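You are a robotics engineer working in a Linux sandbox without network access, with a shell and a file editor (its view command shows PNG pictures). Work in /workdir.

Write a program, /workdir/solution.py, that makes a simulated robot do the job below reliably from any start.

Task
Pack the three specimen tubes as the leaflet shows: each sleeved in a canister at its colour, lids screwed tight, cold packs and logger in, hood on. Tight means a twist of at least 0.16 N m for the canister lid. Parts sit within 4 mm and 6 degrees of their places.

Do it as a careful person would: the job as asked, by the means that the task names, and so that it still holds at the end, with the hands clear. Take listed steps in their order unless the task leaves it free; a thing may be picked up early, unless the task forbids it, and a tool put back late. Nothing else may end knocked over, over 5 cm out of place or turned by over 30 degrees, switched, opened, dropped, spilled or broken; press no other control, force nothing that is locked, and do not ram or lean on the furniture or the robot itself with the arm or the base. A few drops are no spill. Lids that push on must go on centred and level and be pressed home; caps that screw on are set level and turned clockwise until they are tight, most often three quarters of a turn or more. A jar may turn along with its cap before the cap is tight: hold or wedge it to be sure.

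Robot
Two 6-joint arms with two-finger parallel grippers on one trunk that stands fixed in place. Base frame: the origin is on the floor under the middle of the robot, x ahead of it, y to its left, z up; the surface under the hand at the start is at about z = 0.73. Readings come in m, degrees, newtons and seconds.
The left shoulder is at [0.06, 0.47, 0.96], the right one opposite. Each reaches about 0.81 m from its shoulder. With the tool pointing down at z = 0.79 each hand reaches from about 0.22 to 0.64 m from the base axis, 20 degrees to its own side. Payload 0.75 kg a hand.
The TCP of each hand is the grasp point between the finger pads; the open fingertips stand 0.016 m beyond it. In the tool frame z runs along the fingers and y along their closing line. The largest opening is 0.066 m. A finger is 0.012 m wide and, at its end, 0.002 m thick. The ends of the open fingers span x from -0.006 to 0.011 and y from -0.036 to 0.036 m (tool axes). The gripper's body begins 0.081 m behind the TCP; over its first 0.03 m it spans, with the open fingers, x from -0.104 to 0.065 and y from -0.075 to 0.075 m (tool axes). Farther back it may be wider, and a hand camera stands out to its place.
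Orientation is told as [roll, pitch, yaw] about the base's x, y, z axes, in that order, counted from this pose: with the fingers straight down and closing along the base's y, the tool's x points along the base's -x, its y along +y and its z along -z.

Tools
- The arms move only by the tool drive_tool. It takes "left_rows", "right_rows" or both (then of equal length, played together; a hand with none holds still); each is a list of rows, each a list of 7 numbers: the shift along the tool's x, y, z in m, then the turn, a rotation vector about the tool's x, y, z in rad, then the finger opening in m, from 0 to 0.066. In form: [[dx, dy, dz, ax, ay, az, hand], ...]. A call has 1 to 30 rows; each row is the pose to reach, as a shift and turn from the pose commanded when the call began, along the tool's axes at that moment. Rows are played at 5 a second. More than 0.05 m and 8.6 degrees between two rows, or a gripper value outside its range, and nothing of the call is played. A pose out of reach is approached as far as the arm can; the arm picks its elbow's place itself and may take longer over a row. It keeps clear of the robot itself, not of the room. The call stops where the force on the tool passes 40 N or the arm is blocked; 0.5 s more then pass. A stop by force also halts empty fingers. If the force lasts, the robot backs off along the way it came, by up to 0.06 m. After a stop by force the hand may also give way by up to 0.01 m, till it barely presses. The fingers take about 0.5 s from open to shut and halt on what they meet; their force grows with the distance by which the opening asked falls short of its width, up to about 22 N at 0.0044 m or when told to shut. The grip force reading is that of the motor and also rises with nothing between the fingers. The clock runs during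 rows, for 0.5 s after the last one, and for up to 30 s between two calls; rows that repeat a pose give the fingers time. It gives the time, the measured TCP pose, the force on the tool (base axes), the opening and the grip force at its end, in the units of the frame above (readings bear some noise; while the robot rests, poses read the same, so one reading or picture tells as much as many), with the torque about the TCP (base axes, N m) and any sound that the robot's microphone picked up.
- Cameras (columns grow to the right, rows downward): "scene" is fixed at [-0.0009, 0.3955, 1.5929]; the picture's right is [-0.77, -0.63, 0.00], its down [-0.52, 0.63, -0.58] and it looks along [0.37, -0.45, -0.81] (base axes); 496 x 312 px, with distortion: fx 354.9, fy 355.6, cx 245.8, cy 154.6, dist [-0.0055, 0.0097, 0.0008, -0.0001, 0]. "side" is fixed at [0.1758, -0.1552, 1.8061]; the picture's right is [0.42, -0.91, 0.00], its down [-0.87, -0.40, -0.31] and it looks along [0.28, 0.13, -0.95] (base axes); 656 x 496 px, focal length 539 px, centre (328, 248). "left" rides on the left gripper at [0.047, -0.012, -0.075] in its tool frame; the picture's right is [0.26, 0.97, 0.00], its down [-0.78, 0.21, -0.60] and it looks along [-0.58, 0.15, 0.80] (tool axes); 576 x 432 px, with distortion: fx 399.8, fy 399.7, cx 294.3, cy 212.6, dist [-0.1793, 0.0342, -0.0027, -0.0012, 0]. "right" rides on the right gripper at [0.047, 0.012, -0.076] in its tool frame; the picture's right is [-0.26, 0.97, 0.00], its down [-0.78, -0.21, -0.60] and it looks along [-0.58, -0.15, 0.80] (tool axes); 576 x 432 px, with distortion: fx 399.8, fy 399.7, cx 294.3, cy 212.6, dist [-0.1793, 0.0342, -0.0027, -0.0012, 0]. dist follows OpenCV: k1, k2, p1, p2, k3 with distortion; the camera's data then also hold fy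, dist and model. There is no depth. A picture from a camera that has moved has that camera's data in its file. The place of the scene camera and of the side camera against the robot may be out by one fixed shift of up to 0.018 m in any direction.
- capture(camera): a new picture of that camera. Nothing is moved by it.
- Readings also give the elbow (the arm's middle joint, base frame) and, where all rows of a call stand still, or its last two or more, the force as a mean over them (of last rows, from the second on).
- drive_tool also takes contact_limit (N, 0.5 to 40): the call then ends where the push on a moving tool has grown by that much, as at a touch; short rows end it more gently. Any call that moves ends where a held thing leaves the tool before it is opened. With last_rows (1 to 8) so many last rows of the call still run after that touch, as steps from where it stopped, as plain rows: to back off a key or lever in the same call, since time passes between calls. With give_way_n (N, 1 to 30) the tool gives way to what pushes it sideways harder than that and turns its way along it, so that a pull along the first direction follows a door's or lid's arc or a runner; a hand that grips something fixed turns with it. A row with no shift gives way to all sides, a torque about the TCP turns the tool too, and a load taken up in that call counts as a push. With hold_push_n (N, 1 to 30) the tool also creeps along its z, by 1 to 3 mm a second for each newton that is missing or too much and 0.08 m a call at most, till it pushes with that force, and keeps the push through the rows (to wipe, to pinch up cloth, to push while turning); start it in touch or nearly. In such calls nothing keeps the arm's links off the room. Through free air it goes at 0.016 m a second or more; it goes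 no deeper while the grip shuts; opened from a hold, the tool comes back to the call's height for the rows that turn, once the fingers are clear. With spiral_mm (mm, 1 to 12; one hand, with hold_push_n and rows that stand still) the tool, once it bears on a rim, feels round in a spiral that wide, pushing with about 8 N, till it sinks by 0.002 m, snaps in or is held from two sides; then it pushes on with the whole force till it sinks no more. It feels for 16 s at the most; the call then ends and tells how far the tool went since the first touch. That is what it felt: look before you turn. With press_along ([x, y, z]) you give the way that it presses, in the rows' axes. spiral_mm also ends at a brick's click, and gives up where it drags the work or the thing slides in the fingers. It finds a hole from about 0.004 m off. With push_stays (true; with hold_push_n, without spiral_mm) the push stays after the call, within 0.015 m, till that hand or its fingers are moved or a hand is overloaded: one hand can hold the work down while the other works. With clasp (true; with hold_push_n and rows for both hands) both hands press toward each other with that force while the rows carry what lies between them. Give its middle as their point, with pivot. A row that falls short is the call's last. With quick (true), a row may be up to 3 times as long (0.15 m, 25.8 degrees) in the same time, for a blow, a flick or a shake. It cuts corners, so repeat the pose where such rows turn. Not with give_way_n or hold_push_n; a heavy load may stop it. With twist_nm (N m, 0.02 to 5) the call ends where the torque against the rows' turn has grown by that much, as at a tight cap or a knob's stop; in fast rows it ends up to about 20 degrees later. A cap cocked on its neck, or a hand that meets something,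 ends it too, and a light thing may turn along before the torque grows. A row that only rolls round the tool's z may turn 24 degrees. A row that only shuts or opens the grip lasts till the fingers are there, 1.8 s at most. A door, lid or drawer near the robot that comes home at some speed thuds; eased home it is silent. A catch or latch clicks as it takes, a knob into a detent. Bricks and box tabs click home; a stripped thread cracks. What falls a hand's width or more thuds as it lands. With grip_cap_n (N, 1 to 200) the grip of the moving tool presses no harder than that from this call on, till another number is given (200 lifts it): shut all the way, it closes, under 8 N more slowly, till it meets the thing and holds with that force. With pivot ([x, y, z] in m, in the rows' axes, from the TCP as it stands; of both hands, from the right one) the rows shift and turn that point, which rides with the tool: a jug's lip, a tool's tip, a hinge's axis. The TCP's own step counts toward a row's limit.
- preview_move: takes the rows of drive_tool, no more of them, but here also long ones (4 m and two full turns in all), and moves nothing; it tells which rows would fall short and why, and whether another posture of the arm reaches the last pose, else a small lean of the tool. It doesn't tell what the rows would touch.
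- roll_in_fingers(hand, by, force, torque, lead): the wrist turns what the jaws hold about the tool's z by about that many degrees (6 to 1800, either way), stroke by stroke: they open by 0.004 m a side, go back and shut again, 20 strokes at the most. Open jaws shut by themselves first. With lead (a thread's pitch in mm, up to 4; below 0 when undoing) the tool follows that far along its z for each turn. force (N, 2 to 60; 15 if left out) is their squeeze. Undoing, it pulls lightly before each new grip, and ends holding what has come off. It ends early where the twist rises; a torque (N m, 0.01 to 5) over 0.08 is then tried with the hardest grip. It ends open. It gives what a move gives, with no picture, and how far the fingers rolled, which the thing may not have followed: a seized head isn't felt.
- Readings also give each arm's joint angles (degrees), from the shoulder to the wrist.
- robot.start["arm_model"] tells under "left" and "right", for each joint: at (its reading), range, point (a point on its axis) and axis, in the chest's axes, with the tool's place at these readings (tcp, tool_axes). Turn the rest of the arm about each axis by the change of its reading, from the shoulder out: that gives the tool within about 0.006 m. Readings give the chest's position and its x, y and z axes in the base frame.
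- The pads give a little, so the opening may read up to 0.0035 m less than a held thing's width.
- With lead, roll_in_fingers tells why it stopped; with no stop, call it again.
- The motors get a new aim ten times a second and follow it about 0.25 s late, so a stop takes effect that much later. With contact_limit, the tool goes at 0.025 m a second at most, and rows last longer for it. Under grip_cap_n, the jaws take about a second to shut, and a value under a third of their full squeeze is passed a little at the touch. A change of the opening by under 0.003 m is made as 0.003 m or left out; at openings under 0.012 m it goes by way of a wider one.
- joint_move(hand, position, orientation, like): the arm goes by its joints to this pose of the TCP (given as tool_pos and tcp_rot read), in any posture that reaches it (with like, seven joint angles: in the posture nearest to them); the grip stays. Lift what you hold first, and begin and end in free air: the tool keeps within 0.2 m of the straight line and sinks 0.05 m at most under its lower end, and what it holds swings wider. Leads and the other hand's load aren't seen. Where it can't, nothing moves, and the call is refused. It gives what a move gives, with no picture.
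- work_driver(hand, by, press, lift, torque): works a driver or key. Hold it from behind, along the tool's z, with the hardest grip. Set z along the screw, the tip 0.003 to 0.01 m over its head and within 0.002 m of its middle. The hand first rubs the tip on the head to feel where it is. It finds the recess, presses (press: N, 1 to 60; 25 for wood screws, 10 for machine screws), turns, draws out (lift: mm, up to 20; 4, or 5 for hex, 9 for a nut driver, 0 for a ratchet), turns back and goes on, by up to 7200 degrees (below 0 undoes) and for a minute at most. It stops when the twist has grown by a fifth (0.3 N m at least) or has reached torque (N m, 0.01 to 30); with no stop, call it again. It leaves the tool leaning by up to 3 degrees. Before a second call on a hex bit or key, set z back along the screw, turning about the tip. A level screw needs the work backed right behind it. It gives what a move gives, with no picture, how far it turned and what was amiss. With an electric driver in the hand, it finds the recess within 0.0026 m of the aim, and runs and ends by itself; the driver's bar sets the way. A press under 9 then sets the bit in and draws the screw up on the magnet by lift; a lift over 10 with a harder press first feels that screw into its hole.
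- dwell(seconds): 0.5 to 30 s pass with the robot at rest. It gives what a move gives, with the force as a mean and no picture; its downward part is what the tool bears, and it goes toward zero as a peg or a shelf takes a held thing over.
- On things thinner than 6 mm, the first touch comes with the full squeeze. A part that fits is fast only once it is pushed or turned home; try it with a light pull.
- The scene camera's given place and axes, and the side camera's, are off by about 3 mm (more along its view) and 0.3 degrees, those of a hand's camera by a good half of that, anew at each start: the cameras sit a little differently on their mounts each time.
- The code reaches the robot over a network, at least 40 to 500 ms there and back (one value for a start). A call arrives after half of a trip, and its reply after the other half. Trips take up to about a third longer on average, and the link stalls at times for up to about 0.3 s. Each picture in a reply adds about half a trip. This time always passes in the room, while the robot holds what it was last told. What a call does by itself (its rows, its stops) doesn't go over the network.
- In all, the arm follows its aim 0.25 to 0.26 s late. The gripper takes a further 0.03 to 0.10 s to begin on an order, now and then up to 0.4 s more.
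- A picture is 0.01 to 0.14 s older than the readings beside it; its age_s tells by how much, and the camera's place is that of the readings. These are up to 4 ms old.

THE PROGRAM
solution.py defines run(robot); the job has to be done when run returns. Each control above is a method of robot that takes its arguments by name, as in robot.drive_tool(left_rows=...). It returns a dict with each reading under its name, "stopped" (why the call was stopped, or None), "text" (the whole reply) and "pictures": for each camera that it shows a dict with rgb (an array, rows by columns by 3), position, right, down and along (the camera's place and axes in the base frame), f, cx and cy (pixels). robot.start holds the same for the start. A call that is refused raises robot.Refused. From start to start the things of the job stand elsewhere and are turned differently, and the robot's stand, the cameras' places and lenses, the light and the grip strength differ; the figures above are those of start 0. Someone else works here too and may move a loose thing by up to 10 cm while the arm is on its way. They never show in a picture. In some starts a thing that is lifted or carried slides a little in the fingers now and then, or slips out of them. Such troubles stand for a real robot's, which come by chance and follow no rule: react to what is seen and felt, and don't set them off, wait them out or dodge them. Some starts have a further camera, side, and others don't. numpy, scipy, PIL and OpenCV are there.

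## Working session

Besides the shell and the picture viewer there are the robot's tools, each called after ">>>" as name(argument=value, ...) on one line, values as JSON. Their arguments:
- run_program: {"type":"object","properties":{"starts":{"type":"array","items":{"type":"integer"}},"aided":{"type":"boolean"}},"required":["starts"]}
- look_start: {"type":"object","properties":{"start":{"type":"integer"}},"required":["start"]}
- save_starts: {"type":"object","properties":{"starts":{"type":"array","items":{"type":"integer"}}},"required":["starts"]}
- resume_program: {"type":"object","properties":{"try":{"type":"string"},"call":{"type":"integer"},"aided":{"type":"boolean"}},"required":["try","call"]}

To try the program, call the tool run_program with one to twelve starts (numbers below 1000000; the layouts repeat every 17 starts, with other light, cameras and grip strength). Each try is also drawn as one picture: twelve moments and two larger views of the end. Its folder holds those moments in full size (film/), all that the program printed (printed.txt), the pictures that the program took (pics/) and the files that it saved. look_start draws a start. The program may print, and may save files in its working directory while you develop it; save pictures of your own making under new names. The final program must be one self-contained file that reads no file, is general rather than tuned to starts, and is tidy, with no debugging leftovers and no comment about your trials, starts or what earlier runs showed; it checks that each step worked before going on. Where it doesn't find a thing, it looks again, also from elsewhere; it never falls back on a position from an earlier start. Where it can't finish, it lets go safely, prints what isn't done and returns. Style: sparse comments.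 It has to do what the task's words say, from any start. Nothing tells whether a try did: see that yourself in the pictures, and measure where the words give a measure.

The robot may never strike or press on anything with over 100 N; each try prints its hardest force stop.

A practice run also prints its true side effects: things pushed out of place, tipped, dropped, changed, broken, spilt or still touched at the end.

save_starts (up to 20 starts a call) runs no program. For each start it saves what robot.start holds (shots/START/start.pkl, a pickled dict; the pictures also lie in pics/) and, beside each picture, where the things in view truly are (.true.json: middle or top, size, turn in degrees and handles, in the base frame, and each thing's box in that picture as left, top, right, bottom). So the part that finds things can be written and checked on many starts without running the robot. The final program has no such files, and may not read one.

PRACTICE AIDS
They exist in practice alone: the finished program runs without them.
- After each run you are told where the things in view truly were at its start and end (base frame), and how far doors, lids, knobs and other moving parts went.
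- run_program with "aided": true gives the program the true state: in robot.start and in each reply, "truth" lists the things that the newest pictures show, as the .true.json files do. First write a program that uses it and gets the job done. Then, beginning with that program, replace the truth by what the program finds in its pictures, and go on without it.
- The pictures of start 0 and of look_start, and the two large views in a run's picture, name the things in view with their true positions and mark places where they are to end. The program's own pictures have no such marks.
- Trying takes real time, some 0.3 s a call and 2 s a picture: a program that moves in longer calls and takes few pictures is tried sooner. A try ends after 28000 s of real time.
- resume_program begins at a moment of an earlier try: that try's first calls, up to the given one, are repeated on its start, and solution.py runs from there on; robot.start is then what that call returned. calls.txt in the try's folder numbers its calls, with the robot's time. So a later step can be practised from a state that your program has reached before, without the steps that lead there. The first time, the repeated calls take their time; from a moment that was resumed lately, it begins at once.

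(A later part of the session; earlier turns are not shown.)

```bash
cd /workdir && cat src/g_job.py
```

```text
# ---------------------------------------------------------------- looking about and moving

SIDES = (np.array([[-0.22, 0.15], [0.12, 0.49]]), np.array([[-0.25, -0.53], [0.08, -0.05]]))
NEEDED = {LID: 3, CANISTER: 3, SLEEVE: 3, **{kind: 1 for kind in TUBES.values()}, HOOD: 1, PACK: 4, LOGGER: 1}


def from_direction(direction, distance):
    """A taste for views along a direction and from a distance."""
    return lambda views, far, q: 6 * between(views, unit(direction)) ** 2 + ((far - distance) / 0.1) ** 2


def check(stopped):
    if stopped:
        raise Setback(stopped)


class Scout:
    """Moves the arms through free air and finds the parts."""

    def __init__(self, robot):
        world, score = find_bench(Picture(robot.start['pictures']['scene']))
        note('bench', show(world), round(score, 2))  #dev
        self.arms = self.left, self.right = [Arm(robot, name, world) for name in ('left', 'right')]
        self.left.other, self.right.other = self.right, self.left
        self.sight = Sight()
        self.planner = Planner(self.sight, self.arms)
        self.missing = []

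    def move(self, arm, goal, margin=0.02):
        """Goes to joint angles through free air; the other arm makes way, or leaves a margin free round the goal."""
        if np.isnan(goal).any():
            raise Setback(f'out of the {arm.name} arm\'s reach')
        for to_park in (arm.other, arm, arm.other, None):
            if self.travel(arm, goal, margin):
                return
            if to_park and self.travel(to_park, to_park.home) and to_park is not arm:
                margin = min(margin, 0.02)
        raise Setback(f'no free way for the {arm.name} arm')

    def travel(self, arm, goal, margin=0.02):
        """Goes to joint angles if the way is free."""
        if norm(goal - arm.q) > (0.03 if goal is arm.home else 0):
            arm.regain_track()
            rows = self.planner.route(arm, goal, margin)
            if rows is None:
                return False
            note('move', arm.name, len(rows), goal / DEG)  #dev
            check(arm.play(rows, free=True))
        return True

    def park(self, arm):
        self.move(arm, arm.home)

    def view(self, arm, target, taste):
        q = next(self.planner.vantages(arm, target, taste), None)
        if q is None:
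            raise Setback(f'no view for the {arm.name} hand')
        if not arm.part:
            arm.opening = FULL_OPEN
        self.move(arm, q)
        return self.sight.look(arm)

    def calibrate(self, arm):
        """Looks at the tray with the wrist in several postures."""
        pics = []
        for q4, q5, q6 in ((0, 80, 50), (35, 70, 10), (-25, 60, 100), (0, 100, -10), (20, 90, 80), (-30, 80, 30)):
            wrist = vec(q4 * -arm.side, q5, q6 * -arm.side) * DEG

            def taste(views, far, q):
                return (2 * between(views, -EZ) ** 2 + ((far - 0.28) / 0.1) ** 2
                        + 2 * norm((q[..., 3:] - wrist) * (1, 1.5, 0.8)) ** 2)

            pics.append(self.view(arm, vec(-0.02, 0.03 * arm.side, 0.05), taste))
            note('calibrate', arm.name, pics[-1].sure, round(pics[-1].support, 2), arm.q / DEG)  #dev
            if sum(pic.sure for pic in pics) == 4:
                return [pic for pic in pics if pic.sure]
        raise Setback(f'the {arm.name} camera does not find the tray')

    def scan(self, box, slant=vec(0, 0, 0), arm=None):
        """Pictures from above that between them show all of an area."""
        cells = grid(*(np.linspace(a, b, int((b - a) / 0.03) + 2) for a, b in box.T), [0.04])
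        around = cells[:, None] + grid((-0.025, 0.025), (-0.025, 0.025), [0])
        near = norm(cells[:, None] - cells) < 0.1
        need, pics = np.ones(len(cells)), []
        while len(pics) < 7 and (near @ need).max() > (2.5 if pics else 0):
            k = (near @ need * need).argmax()
            target = np.average(cells, 0, near[k] * need)
            hand = arm or (self.left if target[1] > 0 else self.right)
            pic = self.view(hand, target, from_direction(slant - EZ, 0.35))
            eye = pic.T[:3, 3]
            hidden = trace(pic.screens, eye, unit(around.reshape(-1, 3) - eye))[2].reshape(-1, 4) >= 0
            need[(pic.within(pic.project(around)) & ~hidden).all(1)] = 0
            need[near[k]] *= 0.7
            pics.append(pic)
        return pics

    def lack(self, kind):
        return NEEDED[kind] - sum(part.kind is kind for part in self.sight.parts)

    def hunt(self, kinds, pics, box=ZONE):
        """Adds the parts that are lacking: first those in their racks, then standing ones, then lying ones."""
        for stage, kind in itertools.product(range(3), kinds):
            ups = (None, kind.ups[:1], kind.ups[1:])[stage]
            if self.lack(kind) and ups != ():
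                found = (self.sight.hunt(kind, self.lack(kind), pics, ups, box) if stage else
                         self.sight.hunt_at_home(kind, self.lack(kind), pics))
                for part in found:
                    part.pics = pics
                    note('found', kind.name, show(part.T), round(part.merit, 2))  #dev

    def survey(self):
        """Calibrates both arms and finds what there is; returns the colours of the pockets."""
        self.park(self.left)
        of_tray, pics = [], []
        for arm, side in ((self.right, SIDES[1]), (self.left, SIDES[0])):
            of_tray += self.calibrate(arm)
            pics += self.scan(side, arm=arm)
            self.park(arm)
        labels = self.sight.read_labels(of_tray)
        self.hunt(NEEDED, pics)
        self.search(ZONE)
        self.planner.unseen = []
        return labels

    def search(self, box):
        """Looks for lacking parts in an area, then all over the bench and from other directions."""
        for area, slant in ((box, vec(0, 0, 0)), (ZONE, vec(0.3, 0, 0)), (ZONE, vec(-0.1, 0.3, 0))):
            for half in (np.clip(area, (-1, -0.02), (1, 1)), np.clip(area, (-1, -1), (1, 0.02))):
                lacking = [kind for kind in NEEDED if self.lack(kind)]
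                if lacking and np.ptp(half[:, 1]) > 0.04:
                    note('search', [kind.name for kind in lacking], half.ravel())  #dev
                    self.hunt(lacking, self.scan(half, slant), half + [[-0.03], [0.03]])

    def lose(self, part):
        note('lose', part.kind.name, show(part.T))  #dev
        self.sight.parts.remove(part)
        self.missing.append(part)

    def views_of(self, target):
        """Close pictures of a place from two directions."""
        arm = self.left if target[1] > 0 else self.right
        return [self.view(arm, target, from_direction(vec(0.15, y, -1), 0.25)) for y in (-0.35, 0.35)]

    def find_again(self):
        """Looks for the lost parts: below where they were last, round about, and then everywhere."""
        while self.missing:
            lost = self.missing[0]
            box = np.clip(lost.at[:2] + [[-0.12], [0.12]], *ZONE)
            self.planner.unseen = [Body(slab(*(box.T / MM), 0, 100, SLATE))]
            try:
                if self.lack(lost.kind):
                    pics = self.views_of(np.r_[lost.at[:2], min(lost.at[2], ground(lost.at) + 0.03)])
                    self.sight.hunt_below(lost, pics)
                    self.search(box)
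            finally:
                self.planner.unseen = []
            self.missing.pop(0)


# ---------------------------------------------------------------- handling the parts

SQUEEZE = {SLEEVE: 10}
ELBOW_ROOM = 0.09
SEATED = covariance((1, 1, 3), 1.5)
NUDGED = covariance((0.8, 0.8, 0.2), (0.15, 0.15, 0.4))
SLEEVE_SEAT, TUBE_SEAT, LID_SET, LID_TIGHT = 28, 34, 81.8, 76.5
THREAD_TURN, TWIST, LID_OPENING = 720 * DEG, 0.25, 0.062


def held_doubt(tool, part):
    """How a part may sit in the fingers: it slides along the pads and pivots between them."""
    R = tool[:3, :3]
    J = np.hstack([np.vstack([R, 0 * R]), twists(R.T, tool[:3, 3], part.at)])
    return J @ covariance((2.5, 1.2, 2.5), (1.2, 4, 1.5)) @ J.T


def held_fit(sight, part, pics, tool, beliefs):
    """Fits a held part from where it is believed to be, and from where it may have slid or swung to."""
    starts = beliefs + [shifted(turned(beliefs[-1], tool[:3, 3], rot(tool[:3, 1] * pivot * DEG)), -slide * MM * EZ)
                        for pivot, slide in ((0, 7), (10, 0), (-10, 0), (0, 14), (20, 4), (-20, 4), (0, 21))]
    return sight.best_fit(part, pics, starts, held_doubt(tool, part), 0.04 if len(pics) > 1 else 0.15)


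def seat(place, kind, floor, R=EYE):
    return pose(vec(*place, floor) * MM + kind.half * EZ, R)


class Handler(Scout):
    """Picks parts up, passes them on and puts them in."""

    def grasp(self, arm, part, way):
        """Shuts the fingers and checks that the part is between them."""
        arm.set_fingers(0, SQUEEZE.get(part.kind, 200))
        note('grasp', part.kind.name, round(arm.width / MM, 1))  #dev
        if not -0.007 < arm.width - way.width < 0.003:
            arm.set_fingers(way.opening)
            return False
        tool = arm.tool()
        part.T = shifted(part.T, tool[:3, 1] * (tool[:3, 1] @ (tool[:3, 3] - part.at)))
        arm.take(part)
        return True

    def measure(self, arm, pics):
        """Finds from pictures how the part sits in the hand; returns how far its foot was from where it was thought."""
        part, tool = arm.part, arm.tool()
        before = part.T
        beliefs = [before] if arm.hold is arm.first_hold else [before, tool @ arm.first_hold]
        merit = held_fit(self.sight, part, pics, tool, beliefs)
        note('measure', part.kind.name, len(pics), round(merit, 2), part.seen, mmdeg(gap(part.T, before)), show(part.T))  #dev
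        if merit < (0.2 if len(pics) > 1 else 0.45):
            part.T = before
        arm.take(part)
        return norm(apply(part.T - before, -part.kind.half * EZ))

    def straddle(self, arm, part, T):
        """Comes down round a part as wide as the fingers open: one goes first and pushes it clear of the other.

        The one that is nearer to the table's edge leads if it can.
        """
        found = []
        for outward in (T[:3, 1], -T[:3, 1]):
            tip = apply(T, FINGERTIP) + FULL_OPEN / 2 * outward
            rolled = shifted(turned(T, tip, rot(unit(np.cross(EZ, outward)) * 8.5 * DEG)), 0.001 * EZ)
            poses = [shifted(rolled, d) for d in (0.004 * outward + 0.016 * EZ, 0.004 * outward, -0.0015 * outward)]
            poses += [shifted(T, d) for d in (-0.004 * outward, -0.004 * (outward + EZ))]
            if arm.reaches(poses):
                room = clearance(*arm.spheres(arm.solve(np.array(poses[:3])), FULL_OPEN),
                                 [p for p in self.sight.parts if p is not part] + RACKS, 0.006).min()
                found.append((over((0.006 - room) / 0.002) + np.clip(tip[0] / MM - TABLE_FRONT, 0, 100) / 20, poses))
        note('straddle', [round(float(f[0]), 1) for f in found])  #dev
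        if not found:
            raise Setback(f'no room for the {arm.name} hand at the {part.kind.name}')
        check(arm.trail(min(found, key=lambda f: f[0])[1], 0.005))
        return arm.miss(T, FINGERTIP)[2] > -0.002

    def pick(self, part, way):
        arm, planned = way.arm, part.T
        arm.opening = way.opening
        back = self.planner.way_back(arm, way.T @ way.grip, way.opening, part)
        self.move(arm, arm.solve(back), ELBOW_ROOM)
        pic = self.sight.look(arm)
        merit = self.sight.merit(part, [pic], covariance((3, 3, 1), (1, 1, 4)))
        note('pick', part.kind.name, arm.name, round(merit, 2), part.seen, mmdeg(gap(part.T, planned)), show(part.T), 'tilt', round(between((way.T @ way.grip)[:3, 2], -EZ) / DEG))  #dev
        if merit < 0.25:
            part.T = planned
            self.lose(part)
            raise Setback(f'the {part.kind.name} is no longer where it was')
        for other in self.sight.gone(pic):
            self.lose(other)
        if self.missing:
            raise Setback('something has been moved')
        T = part.T @ inv(planned) @ way.T @ way.grip
        if way.width < FULL_OPEN - 0.003:
            check(arm.glide(T, 0.01, free=True))
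            around = True
        else:
            around = self.straddle(arm, part, T)
        note('at grip', mmdeg(gap(arm.tool(), T)), arm.force)  #dev
        if not (around and self.grasp(arm, part, way)):
            self.lose(part)
            arm.glide(back)
            raise Setback(f'missed the {part.kind.name}')
        check(arm.glide(shifted(arm.tool(), (way.goal.depth + HOVER) * EZ), 0.01))
        self.measure(arm, [self.sight.look(arm)])

    def hand_over(self, part, way):
        giver, taker = way.arm.other, way.arm
        self.move(giver, giver.solve(way.T @ inv(giver.hold)), 0.04)
        taker.opening = way.opening
        self.move(taker, taker.solve(backed(part.T @ way.grip, 0.06)), 0.004)
        self.measure(giver, [self.sight.look(taker), self.sight.look(giver)])
        back = taker.tool()
        check(taker.glide(part.T @ way.grip, 0.008, free=True))
        if not self.grasp(taker, part, way):
            taker.glide(back)
            raise Setback(f'missed the {part.kind.name} in the other hand')
        giver.give_up()
        giver.set_fingers(giver.width + 0.014)
        start = giver.tool()
        for length in (0.06, 0.075, 0.09):
            check(giver.glide(backed(start, length)))
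            room = clearance(apply(giver.tool(), finger_points(giver.width)), 0.0, [part])
            note('  gave', round(room / MM), giver.force)  #dev
            if room > 0.006:
                break
        self.measure(taker, [self.sight.look(taker), self.sight.look(giver)])

    def post_watcher(self, arm, target, postures):
        """Brings the other hand's camera to where it sees target from the side; False if it can't get there."""
        closing = unit(arm.tool()[:3, 1] * (1, 1, 0))
        watcher, distance = arm.other, 0.14 + 1.3 * arm.part.shape.radius

        def taste(views, far, q):
            across = 1 - (unit(views * (1, 1, 0)) @ closing) ** 2
            return 8 * (between(views, -EZ) - 55 * DEG) ** 2 + 1.2 * across + ((far - distance) / 0.1) ** 2

        watcher.opening = FULL_OPEN
        bodies = [body for q in postures for body in arm.bodies(q)]
        return any(self.travel(watcher, q) for q in self.planner.vantages(watcher, target, taste, bodies))

    def put(self, part, way):
        """Lowers the part into its place under the eyes of both hands, and lets go."""
        arm, goal, kind = way.arm, way.goal, part.kind

        def tool_at(height, aside=0):
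            """The tool's pose with the part so high above its seat."""
            shift = (height - way.rise) * goal.way_out(way.T) + goal.drift(kind) + aside
            return shifted(way.T, shift) @ inv(arm.hold)

        def sinks(height, aside=0):
            stopped = arm.glide(tool_at(height, aside), 0.005)
            short = arm.miss(tool_at(height, aside), apply(arm.hold, -kind.half * EZ))
            note('  down to', round(height / MM), 'miss', short / MM, arm.force, stopped)  #dev
            if stopped and 'left the tool' in stopped:
                raise Setback(stopped)
            return not stopped and short[2] > -0.006

        def enters(aside):
            check(arm.settle(tool_at(goal.snug + 0.006, aside), apply(arm.hold, -kind.half * EZ)))
            return sinks(max(way.rise, goal.snug - 0.013), aside)

        hover, watched = goal.depth + HOVER, False
        if goal.inside:
            self.move(arm, arm.solve(tool_at(hover)), 0.03)
            postures = [arm.q, arm.solve(tool_at(way.rise)), arm.solve(backed(tool_at(way.rise), 0.04))]
            watched = self.post_watcher(arm, goal.mouth(kind) + 0.015 * EZ, postures)
        if not watched:
            self.move(arm, arm.solve(tool_at(hover)), ELBOW_ROOM)
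        eyes = [arm, arm.other] if watched else [arm]
        note('put', kind.name, arm.name, len(eyes), show(way.T), 'rise', round(way.rise / MM), 'tilt', round(between(tool_at(0)[:3, 2], -EZ) / DEG))  #dev
        for attempt in range(3):
            for _ in range(3):
                pics = [self.sight.look(eye) for eye in eyes]
                if goal.inside in self.sight.parts:
                    self.sight.follow(goal.inside, pics, NUDGED)
                    note('  inside', show(goal.inside.T))  #dev
                if self.measure(arm, pics) < 0.003:
                    break
                check(arm.glide(tool_at(hover), free=True))
            around = 0.0018 * rz((np.arange(4) * 90 + 45 * attempt) * DEG)[:, :, 0]
            if any(enters(aside) for aside in [0, *around[:4 * attempt]]):
                if way.rise >= goal.snug - 0.013 or sinks(way.rise):
                    break
            check(arm.glide(tool_at(hover)))
            arm.regain_track()
        else:
            raise Setback(f'the {kind.name} does not go in')
        part.goal = goal
        self.let_go(arm, way.opening)
        self.locate(part, [self.sight.look(eye) for eye in eyes], way.rise)

    def let_go(self, arm, opening):
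        part = arm.part
        arm.set_fingers(opening)
        arm.give_up()
        check(arm.glide(self.planner.way_back(arm, arm.tool(), opening, part, shy=True)))

    def locate(self, part, pics, highest):
        """Finds a part that was left at its goal, or up to some height above it."""
        left, seated = part.T, part.goal.seated(part)
        starts = [shifted(seated, height * EZ) for height in np.arange(0, highest + 0.012, 0.007)] + [left]
        merit = self.sight.best_fit(part, pics, starts, SEATED)
        note('left', part.kind.name, round(merit, 2), part.seen, mmdeg(gap(part.T, seated)))  #dev
        if merit < 0.4 or not part.goal.holds(part):
            merit = self.sight.best_fit(part, pics + self.views_of(part.at), starts, SEATED)
            note('left again', part.kind.name, round(merit, 2), part.seen, mmdeg(gap(part.T, seated)))  #dev
        if merit < 0.27:
            part.T = left
            self.lose(part)
            raise Setback(f'the {part.kind.name} is not where it was left')

    def press(self, part):
        """Pushes a part that stands proud of its seat down with the shut fingertips."""
        top, travel = apply(part.T, part.kind.half * np.sign(part.T[2, 2]) * EZ), part.goal.offset(part)[1]
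        arm, arm.opening, (above, down) = self.planner.poke(part, [top + 0.03 * EZ, top - travel * EZ])
        self.move(arm, arm.solve(above), ELBOW_ROOM)
        arm.glide(shifted(down, -0.005 * EZ), 0.006)
        note('press', part.kind.name, round(travel / MM), arm.miss(down, FINGERTIP) / MM, arm.force)  #dev
        check(arm.glide(above))
        self.locate(part, self.views_of(part.at), travel)

    def shove(self, part, shift):
        """Slides a lying part with a fingertip."""
        way = unit(shift)
        face = part.at - np.abs(way @ part.T[:3, :3]) @ part.shape.hi * way + 0.002 * EZ
        face[2] = max(face[2], ground(face - 0.006 * way) + 0.005)
        points = [face - 0.009 * way + 0.03 * EZ, face - 0.009 * way, face + shift]
        arm, arm.opening, (above, start, _) = self.planner.poke(part, points, (0, 1, -1))
        fingers = apply(shifted(start, np.arange(20)[:, None] * MM * way), finger_points(arm.opening))
        end = shifted(start, shift + np.argmax(clearance(fingers, 0.0, [part]) < 0.5 * MM) * MM * way)
        note('shove', shift / MM, arm.name, arm.opening, show(start), mmdeg(gap(end, start)))  #dev
        self.move(arm, arm.solve(above), ELBOW_ROOM)
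        self.lose(part)
        check(arm.trail([start, end, shifted(end, -0.006 * way), shifted(end, 0.035 * EZ - 0.006 * way)], 0.006))

    def recover(self):
        """After a setback: notes what has left the fingers, and lifts the hands clear."""
        for arm in self.arms:
            part = arm.part
            if part:
                arm.set_fingers(0, SQUEEZE.get(part.kind, 200))
                if arm.width < 0.008:
                    arm.give_up()
                    self.lose(part)
            if arm.adrift:
                T = self.planner.raised(arm, arm.q, 0.05)
                if T is not None:
                    arm.glide(T)

    def persist(self, action, *args, tries=8):
        """Repeats an action until it gives a result; gives up after so many setbacks."""
        for _ in range(4 * tries):
            try:
                self.find_again()
                result = action(*args)
                if result:
                    return result
            except Setback as setback:
                note('SETBACK', setback)  #dev
                tries -= 1
                self.recover()
                if not tries:
                    raise
        raise Setback('no progress')

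    def bring(self, kind, goal, rank=lambda part: abs(part.at[1]), tries=8):
        """Takes a loose part of a kind to a goal, and returns it once it sits there."""
        barred, pressed, shoved, chosen = [], [], [], []

        def advance():
            loose = sorted((p for p in self.sight.parts if p.kind is kind and not p.placed),
                           key=lambda p: (not p.holder, norm((p.at - goal.T[:3, 3])[:2]) > 0.06, p not in chosen, rank(p)))
            if not loose:
                self.search(ZONE)
                raise Setback(f'no {kind.name} is to be seen')
            part = loose[0]
            if not part.holder:
                beside, above, _ = goal.offset(part)
                if goal.holds(part):
                    part.goal, part.placed = goal, True
                    return part
                if beside < 0.008 and 0 < above < goal.snug - 0.004 and not kind.stands and len(pressed) < 2:
                    part.goal = goal
                    pressed.append(part)
                    return self.press(part)
                shift = self.planner.slide_for(part)
                if shift is not None and len(shoved) <= len(barred) + 1:
                    shoved.append(part)
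                    return self.shove(part, shift)
            for part in loose[:1] if part.holder else loose:
                plan = self.planner.plan(part, goal, barred)
                if plan.take:
                    chosen[:] = [part]
                    return self.carry_out(part, plan, barred)
            if part.holder:
                self.set_down(part.holder)
            raise Setback(f'no {kind.name} can be brought')

        return self.persist(advance, tries=tries)

    def carry_out(self, part, plan, barred):
        """Does the next stage of a plan; a grip that fails is added to barred."""
        note('plan', part.kind.name, round(plan.cost, 1), 'held' * bool(part.holder), 'meet' if plan.meet else 'goal' if plan.leave.goal.inside else 'spot')  #dev
        try:
            if not part.holder:
                self.pick(part, plan.take)
            elif plan.meet:
                self.hand_over(part, plan.meet)
            else:
                self.put(part, plan.leave)
        except Setback:
            barred.append(plan.take)
            raise

    def set_down(self, arm):
        """Lowers what a hand holds onto the freest place that it reaches, whichever way up it is, and lets go."""
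        part = arm.part
        T = self.planner.lay_down(arm)
        self.move(arm, arm.solve(shifted(T, 0.03 * EZ)), ELBOW_ROOM)
        arm.glide(T, 0.006)
        self.let_go(arm, min(arm.width + 0.014, FULL_OPEN))
        self.lose(part)


# ---------------------------------------------------------------- the job

class Packer(Handler):
    def twist(self, arm, path, limit):
        """Plays a stroke in short calls; returns why it ended early, or None."""
        for rows in np.array_split(path, len(path) // 8 + 1):
            stopped = arm.play(rows, slight=0.5 * DEG, twist_nm=limit)
            if stopped or abs(arm.moment[2]) > limit + 0.1:
                return stopped or 'the torque is high'
        return None

    def turn(self, lid, angle):
        """Turns a lid clockwise by an angle, or back if that is negative; returns the turn and if it met resistance."""
        arm, tools = self.planner.stroke(lid)
        tools = tools[:int(abs(angle) / STROKE_STEP) + 2][::1 if angle > 0 else -1]
        arm.opening = LID_OPENING
        self.park(arm.other)
        self.move(arm, arm.solve(shifted(tools[0], STROKE_LIFT * EZ)))
        planned = lid.at
        self.sight.follow(lid, [self.sight.look(arm)], SEATED)
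        tools = shifted(tools, (lid.at - planned) * (1, 1, 0))
        forth, back = arm.solve(shifted(tools[1:], -0.004 * np.sign(angle) * EZ)), arm.solve(tools[-2::-1])
        if np.isnan(forth + back).any():
            raise Setback('the lid is out of reach')
        check(arm.settle(tools[0]))
        done, stopped = 0.0, None
        while not stopped and done < abs(angle):
            if done:
                check(arm.play(back))
            arm.set_fingers(0)
            start = arm.tool()
            gripped = abs(arm.width - 0.051) < 0.005
            stopped = self.twist(arm, forth, TWIST if angle > 0 else 2 * TWIST) if gripped else 'missed the lid'
            done += max(abs(gap(arm.tool(), start)[5]), DEG)
            note('stroke', arm.name, 'tilt', round(between(start[:3, 2], -EZ) / DEG), round(done / DEG), round(arm.width / MM, 1), mmdeg(gap(arm.tool(), start))[:3], arm.moment, (stopped or '')[:60])  #dev
            arm.set_fingers(LID_OPENING)
        check(arm.glide(shifted(arm.tool(), STROKE_LIFT * EZ)))
        self.sight.best_fit(lid, [self.sight.look(arm)], [shifted(lid.T, -k * MM * EZ) for k in (0, 3, 6)], SEATED, 0)
        note('lid', show(lid.T))  #dev
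        if stopped and 'torque' not in stopped:
            raise Setback(stopped)
        return done, bool(stopped)

    def close(self, canister):
        """Sets a lid on a canister and screws it down until it withstands the twist from a fresh grip."""
        goal = Goal(seat(canister.at[:2] / MM, LID, LID_SET), 0.042, 0.0, canister, snug=0.009)
        for _ in range(3):
            lid, total, firm = self.bring(LID, goal), 0.0, False
            while total < 1.6 * THREAD_TURN:
                angle = 30 * DEG if firm else max(THREAD_TURN - total, 0) + 90 * DEG
                done, firm = self.persist(self.turn, lid, angle, tries=3)
                total += done
                if firm and done < 25 * DEG:
                    if total > 0.85 * THREAD_TURN or lid.at[2] - LID.half < (LID_TIGHT + 1.5) * MM:
                        return
                    break
            self.persist(self.turn, lid, -min(total, THREAD_TURN) - 60 * DEG, tries=3)
            lid.placed = False
            self.persist(self.take_off, lid)
        raise Setback('the lid does not screw down')

    def take_off(self, lid):
        plan = self.planner.plan(lid, lid.goal)
        if not plan.take:
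            raise Setback('the lid cannot be taken off')
        self.pick(lid, plan.take)
        return True

    def steps(self):
        """Does the steps of the leaflet; yields the name of each before it is begun."""
        yield 'finding the parts'
        labels, tray = self.persist(self.survey, tries=3), self.sight.tray
        pockets = list(zip(POCKETS, labels))[::-1]
        yield 'canisters in the pockets'
        canisters = [self.bring(CANISTER, Goal(seat(place, CANISTER, TRAY_FLOOR), 0.035, 0.012, tray))
                     for place, _ in pockets]
        yield 'sleeves in the canisters'
        sleeves = [self.bring(SLEEVE, Goal(seat(c.at[:2] / MM, SLEEVE, SLEEVE_SEAT), 0.063, 0.02, c)) for c in canisters]
        yield 'tubes in the sleeves'
        for sleeve, (_, colour) in zip(sleeves, pockets):
            self.bring(TUBES[colour], Goal(seat(sleeve.at[:2] / MM, TUBES[colour], TUBE_SEAT), 0.07, 0.02, sleeve))
        yield 'lids screwed tight'
        for canister in canisters:
            self.close(canister)
        yield 'cold packs in'
        for place in sorted(SLOTS, key=lambda p: (-p[1], -p[0])):
            self.bring(PACK, Goal(seat(place, PACK, TRAY_FLOOR, ACROSS), 0.035, 0.024, tray, lean=True),
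                       lambda part: abs(part.T[2, 2]) > 0.5)
        yield 'logger in'
        self.bring(LOGGER, Goal(seat(LOGGER_SLOT, LOGGER, TRAY_FLOOR, ACROSS), 0.035, 0.02, tray))
        yield 'hood on'
        self.bring(HOOD, Goal(seat((0, 0), HOOD, LEDGE, ACROSS.T), 0.09, 0.0, tray, snug=0.015))

    def withdraw(self, arm):
        if arm.part:
            self.set_down(arm)
        self.missing = []
        self.park(arm)
        return True


STEPS = ['finding the parts', 'canisters in the pockets', 'sleeves in the canisters', 'tubes in the sleeves',
         'lids screwed tight', 'cold packs in', 'logger in', 'hood on']


def run(robot):
    packer, step = Packer(robot), STEPS[0]
    try:
        for step in packer.steps():
            note('STEP', step)  #dev
        print('Packed: all steps are done.')
    except Setback as setback:
        print(f'Stopped ({setback}). Not done: {", ".join(STEPS[STEPS.index(step):])}.')
    packer.missing = []
    for arm in packer.arms:
        try:
            packer.persist(packer.withdraw, arm, tries=2)
        except Setback as setback:
            print(f'The {arm.name} arm stays where it is: {setback}.')
```

```bash
cd /workdir && cat src/d_arm.py src/a_kin.py
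```

```text
# ---------------------------------------------------------------- one arm: its calibration and its motion

FULL_OPEN = 0.066
SAG_PER_NM = vec(0, 0.155, 0.157, 0.55, 0.3, 0.3) * DEG
FRICTION = vec(0.15, 0.2, 0.4, 0.16, 0.17, 0.18) * DEG
FRICTION_PER_NM = vec(0, 0.08, 0, 0, 0, 0) * DEG
MODEL_DOUBT = np.r_[[0.015] * 3, vec(0.5, 0.5, 1.5, 1, 0.7, 0.7, 3, 2.5, 2.5) * DEG, [0.002] * 3, [0.2 * DEG] * 3]
LINK_RADII = np.r_[[0.05] * 4, [0.045] * 7, 0.04, 0.04]


def covariance(shift, turn):
    """From spreads in mm and degrees, each one number or three."""
    return np.diag(np.r_[np.ones(3) * shift * MM, np.ones(3) * turn * DEG] ** 2)


VIEW_NOISE = covariance(0.35, 0.08)


def eased(n):
    t = np.arange(1, n + 1) / n
    return t * t * (3 - 2 * t)


class Arm:
    """Joint angles q are as read; the true tool pose is base * fk(q + bias), learnt from the hand camera."""

    def __init__(self, robot, name, world):
        self.robot, self.name = robot, name
        self.side = 1 if name == 'left' else -1
        self.shoulder = pose((0.06, 0.47 * self.side, 0.96))
        self.opening, self.part, self.hold, self.first_hold = FULL_OPEN, None, None, None
        self.read(robot.start)
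        self.command, self.adrift = self.reading, True
        self.sag, self.friction = np.zeros(6), FRICTION
        self.read_mount = inv(self.reading) @ Picture(robot.start['pictures'][name]).read
        self.given_base = inv(world) @ self.shoulder
        self.base, self.bias, self.mount = self.given_base, np.zeros(6), self.read_mount
        self.doubt, self.views = np.diag(MODEL_DOUBT ** 2), []
        self.home = ik(pose((0.2, -0.04 * self.side, 0.12), leaning(0, 0)))
        self.other = None

    def read(self, reply):
        a, flip = np.asarray(reply[self.name + '_joint angles']), -self.side
        self.q = vec(flip * a[0], a[1], a[3] - 90, flip * a[4], a[5], flip * a[6]) * DEG
        self.width = reply[self.name + '_width']
        self.force = np.asarray(reply[self.name + '_wrist_force'])
        self.moment = np.asarray(reply[self.name + '_moment'])
        self.reading = pose(reply[self.name + '_tool_pos'], from_rpy(reply[self.name + '_tcp_rot']))
        self.sharpen(self.reading, 0.04)

    def sharpen(self, reading, turn):
        """Takes the rounding out of the joint angles with the help of a tool pose."""
        T, points, axes = chain(self.q)
        J, W = twists(axes, points, T[:3, 3]), np.linalg.inv(covariance(0.05, turn))
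        miss = gap(inv(self.shoulder) @ reading, T)
        self.q = self.q + np.linalg.solve(J.T @ W @ J + np.eye(6) / (0.04 * DEG) ** 2, J.T @ W @ miss)
        if self.part and self.part.holder is self:
            self.part.T = self.tool() @ self.hold

    def tool(self, q=None):
        return self.base @ fk((self.q if q is None else q) + self.bias)

    def solve(self, T):
        """Joint angles for tool poses; nan where there are none."""
        q = ik(inv(self.base) @ T) - self.bias
        return np.where(((q > Q_LOW) & (q < Q_HIGH)).all(-1, keepdims=True), q, np.nan)

    def camera(self, q):
        """The camera's pose and how it changes with the calibration."""
        T, points, axes = chain(q + self.bias)
        T = self.base @ T @ self.mount
        at, R = T[:3, 3], T[:3, :3]
        return T, np.hstack([np.eye(6)[:, :3], twists(EYE, self.base[:3, 3], at),
                             twists(axes @ self.base[:3, :3].T, apply(self.base, points), at), np.kron(np.eye(2), R)])

    def learn(self, q, T, information, slope):
        """Adds a view whose edges put the camera near T, and fits the calibration to all views."""
        damp = np.linalg.inv(np.eye(6) + information @ VIEW_NOISE)
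        A, b = damp @ information, damp @ slope
        self.views.append((q, T, A, b, np.linalg.pinv(A + 1e-3 * np.eye(6))))
        for rounds in range(4 if len(self.views) < 10 else 1):
            hessian = np.diag(MODEL_DOUBT ** -2)
            gradient = -hessian @ np.r_[gap(self.base, self.given_base), self.bias,
                                        gap(inv(self.read_mount) @ self.mount, pose())]
            for k, (q, T, A, b, spread) in enumerate(self.views):
                expected, H = self.camera(q)
                pull = b - A @ gap(expected, T)
                fresh = rounds == 0 and k == len(self.views) - 1
                weight = 1 if fresh else 1 / (1 + pull @ spread @ pull / 40)
                hessian, gradient = hessian + weight * H.T @ A @ H, gradient + weight * H.T @ pull
            self.doubt = np.linalg.inv(hessian)
            step = self.doubt @ gradient
            self.base, self.bias = nudged(self.base, step[:6]), self.bias + step[6:12]
            self.mount = self.mount @ pose(step[12:15], rot(step[15:]))

    def links(self, q):
        """Centres of spheres of LINK_RADII along the arm."""
        T, points, _ = chain(q + self.bias)
        elbow, wrist = points[..., 2:3, :], points[..., 3:4, :]
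        t = np.linspace(0, 1, 7)[:, None]
        return apply(self.base, np.concatenate([elbow * vec(0.3, 0.5, 0.7, 0.85)[:, None], elbow + t * (wrist - elbow),
                                                wrist + vec(0.035, 0.07)[:, None] * T[..., None, :3, 2]], -2))

    def spheres(self, q, opening, hold=None, kind=None):
        """Points and radii that stand for the arm, its gripper and what it holds."""
        pts = [finger_points(opening), PALM] + ([apply(hold, kind.skin)] if kind else [])
        radii = np.concatenate([np.full(len(p), r) for p, r in zip(pts, (0, 5 * MM, 0))] + [LINK_RADII])
        return np.concatenate([apply(self.tool(q), np.vstack(pts)), self.links(q)], -2), radii

    def bodies(self, q=None, opening=None, grow=0.0):
        """The gripper and the links as bodies."""
        q = self.q if q is None else q
        links = self.links(q)
        found = [Body(gripper_shape(round(self.width if opening is None else opening, 3), grow), self.tool(q))]
        for a, b in ((self.base[:3, 3], links[4]), (links[4], links[10])):
            link = Shape([Solid(rect(90, 90), -45, norm(b - a) / MM + 45, SLATE)])
            found.append(Body(link, pose(a, levelled(pose(), unit(b - a))[:3, :3].T)))
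        return found

    def aims(self, q, ways):
        """The joint commands that bring soft, sticking joints to q, as they move the given ways."""
        torques = weight_torques(q, self.part.kind.mass if self.part else 0.0)
        return q - SAG_PER_NM * torques - self.sag + ways * (self.friction + FRICTION_PER_NM * np.abs(torques))

    def call(self, control, **options):
        try:
            reply = getattr(self.robot, control)(**options)
        except self.robot.Refused as refusal:
            raise Setback(f'{control} was refused: {refusal}') from refusal
        self.read(reply)
        self.other.read(reply)
        return reply

    def lose_track(self):
        self.command, self.adrift = self.shoulder @ fk(self.aims(self.q, 0)), True

    def regain_track(self):
        """In free air, makes the commanded pose known again; rows are counted from it."""
        if self.adrift:
            q = np.clip(self.q, Q_LOW, Q_HIGH - vec(0, 1, 0, 0, 0, 0) * DEG)
            command = self.shoulder @ fk(self.aims(q, 0))
            like = np.insert(q / DEG * vec(-self.side, 1, 1, -self.side, 1, -self.side) + (0, 0, 90, 0, 0, 0), 2, 0)
            self.call('joint_move', hand=self.name, position=command[:3, 3].tolist(),
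                      orientation=to_rpy(command[:3, :3]).tolist(), like=like.tolist())
            self.command, self.adrift = command, False

    def rows(self, commands):
        local = inv(self.command) @ commands
        return np.c_[local[:, :3, 3], rotvec(local[:, :3, :3]), np.full(len(local), self.opening)]

    def reaches(self, poses):
        """Whether the robot would let the tool go through these poses."""
        q = self.solve(np.array(poses))
        if np.isnan(q).any():
            return False
        rows = self.rows(self.shoulder @ fk(self.aims(q, 0)))
        return 'short by' not in self.robot.preview_move(**{self.name + '_rows': rows.tolist()})['text']

    def send(self, commands, **options):
        """Plays commanded poses (base frame); returns why they were cut short, or None."""
        while len(commands):
            rows = self.rows(commands[:30])
            rows = rows[:1 + np.argmax(np.r_[norm(rows[1:, 3:6]) > 2.8, True])]
            reply = self.call('drive_tool', **{self.name + '_rows': rows.tolist()}, **options)
            stopped = reply['stopped'] or next((line for line in reply['text'].split('\n') if 'short by' in line), None)
            if stopped:
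                self.lose_track()
                return stopped
            self.command, commands = commands[len(rows) - 1], commands[len(rows):]
        return None

    def play(self, path, free=False, slight=0.015 * DEG, **options):
        """Follows joint angles, one set to a row; in free air it learns how the joints fall short.

        A joint's friction is made up for where it moves by more than slight in a row.
        """
        full = np.vstack([self.q, path])
        ways = np.tanh(np.diff(full, axis=0) / slight)
        ways[-1] = np.tanh((path[-1] - full[max(len(path) - 3, 0)]) / (2 * slight))
        aims = self.aims(path, ways)
        filled = [self.command]
        for command in self.shoulder @ fk(np.vstack([aims, aims[-1], self.aims(path[-1], 0)])):
            d = gap(command, filled[-1])
            n = int(max(norm(d[:3]) / 0.049, norm(d[3:]) / (8.4 * DEG))) + 1
            filled += [nudged(filled[-1], d * k / n) for k in range(1, n)] + [command]
        stopped = self.send(np.array(filled[1:]), **options)
        if free and not stopped and norm(gap(self.tool(), self.tool(path[-1])) * (1, 1, 1, 0.2, 0.2, 0.2)) > 0.02:
            self.lose_track()
            return f'the {self.name} hand is off its course'
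        if free and not stopped and not self.adrift:
            error = np.clip(self.q - path[-1], -0.4 * DEG, 0.4 * DEG) * (np.abs(path[-1] - full[0]) > 0.5 * DEG)
            note('servo', self.name, (self.q - path[-1]) / DEG, ways[-1].round(), mmdeg(gap(self.tool(), self.tool(path[-1]))))  #dev
            self.sag, self.friction = self.sag + 0.1 * error, self.friction - 0.08 * error * ways[-1]
        return stopped

    def set_fingers(self, opening, squeeze=200):
        self.opening = float(np.clip(opening, 0, FULL_OPEN))
        return self.send(np.array([self.command] * (2 if opening else 5)), grip_cap_n=squeeze)

    def swing(self, a, b, step=0.036):
        """Rows along a straight line in joint space."""
        T = fk(a + np.linspace(0, 1, 7)[:, None] * (b - a))
        length = max(norm(np.diff(T[:, :3, 3], axis=0)).max() * 6, 0.25 * np.abs(b - a).max(),
                     0.32 * 6 * norm(rotvec(T[1:, :3, :3] @ T[:-1, :3, :3].swapaxes(1, 2))).max())
        return a + eased(int(1.4 * length / step) + 2)[:, None] * (b - a)

    def line(self, A, B, step=0.012):
        """Rows along a straight line of the tool; they hold nan where it is out of reach."""
        d = gap(B, A)
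        n = int(1.4 * max(norm(d[:3]), 0.32 * norm(d[3:])) / step) + 2
        return self.solve(np.array([nudged(A, d * t) for t in eased(n)]))

    def glide(self, T, step=0.012, **options):
        path = self.line(self.tool(), T, step)
        if np.isnan(path[-1]).any():
            raise Setback(f'out of the {self.name} arm\'s reach')
        return self.play(path[~np.isnan(path).any(1)], **options)

    def trail(self, poses, step):
        """Goes through tool poses in straight lines, in one call."""
        path = np.vstack([self.line(A, B, step) for A, B in zip([self.tool()] + poses, poses)])
        if np.isnan(path).any():
            raise Setback(f'out of the {self.name} arm\'s reach')
        return self.play(path)

    def take(self, part):
        """Notes that the fingers hold a part as it now stands."""
        self.hold = inv(self.tool()) @ part.T
        self.first_hold = self.first_hold if self.part is part else self.hold
        self.part, part.holder = part, self

    def give_up(self):
        if self.part.holder is self:
            self.part.holder = None
        self.part = self.hold = None

    def miss(self, T, point):
        """How far a point that rides with the tool is from where the tool pose T would have it."""
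        return apply(T, point) - apply(self.tool(), point)

    def settle(self, T, point=vec(0, 0, 0), tolerance=1.0 * MM):
        """Goes to T in free air, and again while a point that rides with the tool is not where T has it."""
        for _ in range(3):
            stopped = self.glide(T, 0.008, free=True)
            note('settle', self.name, (self.miss(T, point) / MM).round(1))  #dev
            if stopped or norm(self.miss(T, point) * (1, 1, 0.4)) < tolerance:
                break
        return stopped
"""Packs three specimen tubes into the shipper, in the order of the leaflet.

The world frame has its origin on the table under the middle of the tray. Lengths are in m, except in the shapes.
"""
import functools
import itertools
import math

import cv2
import numpy as np
from scipy.spatial.transform import Rotation

DEG, MM = math.pi / 180, 0.001
EYE = np.eye(3)
EX, EY, EZ = EYE


class Setback(Exception):
    """A step did not work and may be tried again."""


# ---------------------------------------------------------------- geometry

def vec(*a):
    return np.array(a, float)


def norm(v):
    return np.sqrt(np.sum(np.square(v), -1))


def unit(v):
    return v / np.maximum(norm(v), 1e-12)[..., None]


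def spin(axis, angle):
    R = np.zeros(np.shape(angle) + (3, 3))
    i, j = (axis + 1) % 3, (axis + 2) % 3
    R[..., axis, axis] = 1
    R[..., i, i] = R[..., j, j] = np.cos(angle)
    R[..., j, i], R[..., i, j] = np.sin(angle), -np.sin(angle)
    return R


def rx(angle):
    return spin(0, angle)


def ry(angle):
    return spin(1, angle)


def rz(angle):
    return spin(2, angle)


def rot(v):
    return cv2.Rodrigues(np.asarray(v, float))[0]


def rotvec(R):
    return Rotation.from_matrix(R).as_rotvec()


def between(a, b):
    return np.arccos(np.clip(np.sum(a * b, -1), -1, 1))


def pose(p=(0, 0, 0), R=EYE):
    T = np.zeros(np.broadcast_shapes(np.shape(p)[:-1], np.shape(R)[:-2]) + (4, 4))
    T[..., :3, :3], T[..., :3, 3], T[..., 3, 3] = R, p, 1
    return T


def inv(T):
    R = T[..., :3, :3].swapaxes(-1, -2)
    return pose(-(R @ T[..., :3, 3:])[..., 0], R)


def apply(T, pts):
    if np.ndim(pts) == 1:
        return T[..., :3, :3] @ pts + T[..., :3, 3]
    return pts @ T[..., :3, :3].swapaxes(-1, -2) + T[..., None, :3, 3]


def shifted(T, d):
    return pose(T[..., :3, 3] + d, T[..., :3, :3])


def backed(T, distance):
    return shifted(T, -distance * T[..., :3, 2])


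def nudged(T, d):
    """T shifted by d[:3] and turned by d[3:] about its own origin, in world axes."""
    return pose(T[:3, 3] + d[:3], rot(d[3:]) @ T[:3, :3])


def gap(A, B):
    """The nudge that takes B to A."""
    return np.r_[A[:3, 3] - B[:3, 3], rotvec(A[:3, :3] @ B[:3, :3].T)]


def turned(T, centre, R):
    return pose(centre - R @ centre, R) @ T


def levelled(T, axis):
    """T turned the shortest way until its given axis points up."""
    up = T[:3, :3] @ axis
    return nudged(T, np.r_[0, 0, 0, unit(np.cross(up, EZ)) * between(up, EZ)])


def grid(*axes):
    return np.stack(np.meshgrid(*axes, indexing='ij'), -1).reshape(-1, len(axes))


# ---------------------------------------------------------------- arm kinematics, in the shoulder's frame

DOWN = np.diag([-1.0, 1, -1])
FLANGE = np.array([[0.0, 0, 1], [0, 1, 0], [-1, 0, 0]])
UPPER, FORE, TOOL = vec(0.06, 0, 0.3), 0.3, 0.1998
UPPER_LEN, UPPER_LEAN = norm(UPPER), math.atan2(0.06, 0.3)
Q_LOW = vec(-110, -75, -67, -165, 6, -165) * DEG
Q_HIGH = vec(110, 69.3, 80, 165, 118, 165) * DEG
Q_RESERVE = vec(8, 5, 14, 12, 8, 12) * DEG


def from_rpy(rpy):
    r, p, y = np.asarray(rpy) * DEG
    return rz(y) @ ry(p) @ rx(r) @ DOWN


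def to_rpy(R):
    return Rotation.from_matrix(R @ DOWN).as_euler('xyz', degrees=True)


def chain(q):
    """Tool pose, a point on each joint's axis, and these axes."""
    R1 = rz(q[..., 0])
    R2 = R1 @ ry(q[..., 1])
    R3 = R2 @ ry(q[..., 2])
    R4 = R3 @ rx(q[..., 3])
    R5 = R4 @ ry(q[..., 4])
    R = R5 @ rx(q[..., 5]) @ FLANGE
    elbow = R2 @ UPPER
    wrist = elbow + FORE * R3[..., 0]
    points = np.stack([0 * elbow, 0 * elbow, elbow, wrist, wrist, wrist], -2)
    axes = np.stack([R1[..., 2], R1[..., 1], R1[..., 1], R3[..., 0], R4[..., 1], R5[..., 0]], -2)
    return pose(wrist + TOOL * R[..., 2], R), points, axes


def fk(q):
    return chain(q)[0]


def twists(axes, points, at):
    """How a pose at the point at is nudged by turns about these axes."""
    return np.vstack([np.cross(axes, at - points).T, axes.T])


def ik(T):
    """Joint angles with the elbow up; nan out of reach."""
    w = T[..., :3, 3] - TOOL * T[..., :3, 2]
    d = norm(w)
    with np.errstate(invalid='ignore'):
        lift = np.arccos((UPPER_LEN ** 2 + d * d - FORE ** 2) / (2 * UPPER_LEN * d))
        bend = np.arccos((d * d - UPPER_LEN ** 2 - FORE ** 2) / (2 * UPPER_LEN * FORE))
    q1 = np.arctan2(w[..., 1], w[..., 0])
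    q2 = np.arctan2(norm(w[..., :2]), w[..., 2]) - lift - UPPER_LEAN
    q3 = bend + UPPER_LEAN - math.pi / 2
    M = ry(-q2 - q3) @ rz(-q1) @ T[..., :3, :3] @ FLANGE.T
    return np.stack([q1, q2, q3, np.arctan2(M[..., 1, 0], -M[..., 2, 0]), np.arccos(np.clip(M[..., 0, 0], -1, 1)),
                     np.arctan2(M[..., 0, 1], M[..., 0, 2])], -1)


def weight_torques(q, load):
    """Torque of the arm's own weight and of a load (kg) on each joint."""
    T, points, axes = chain(q)
    elbow, wrist = points[..., 2, :], points[..., 3, :]
    masses = ((0.8, 0.7 * elbow, 2), (0.75, 0.45 * elbow + 0.55 * wrist, 3), (0.1, wrist + 0.04 * T[..., :3, 2], 5),
              (0.65, apply(T, vec(-0.025, 0, -0.1)), 6), (load, T[..., :3, 3], 6))
    return sum(np.sum(axes * np.cross(at[..., None, :] - points, -9.81 * mass * EZ), -1) * (np.arange(6) < joints)
               for mass, at, joints in masses)


def leaning(heading, tilt, roll=0.0):
    """Tool axes with the fingers pointing toward heading, tilt off the vertical."""
    return rz(heading) @ ry(-tilt) @ DOWN @ rz(roll)
```

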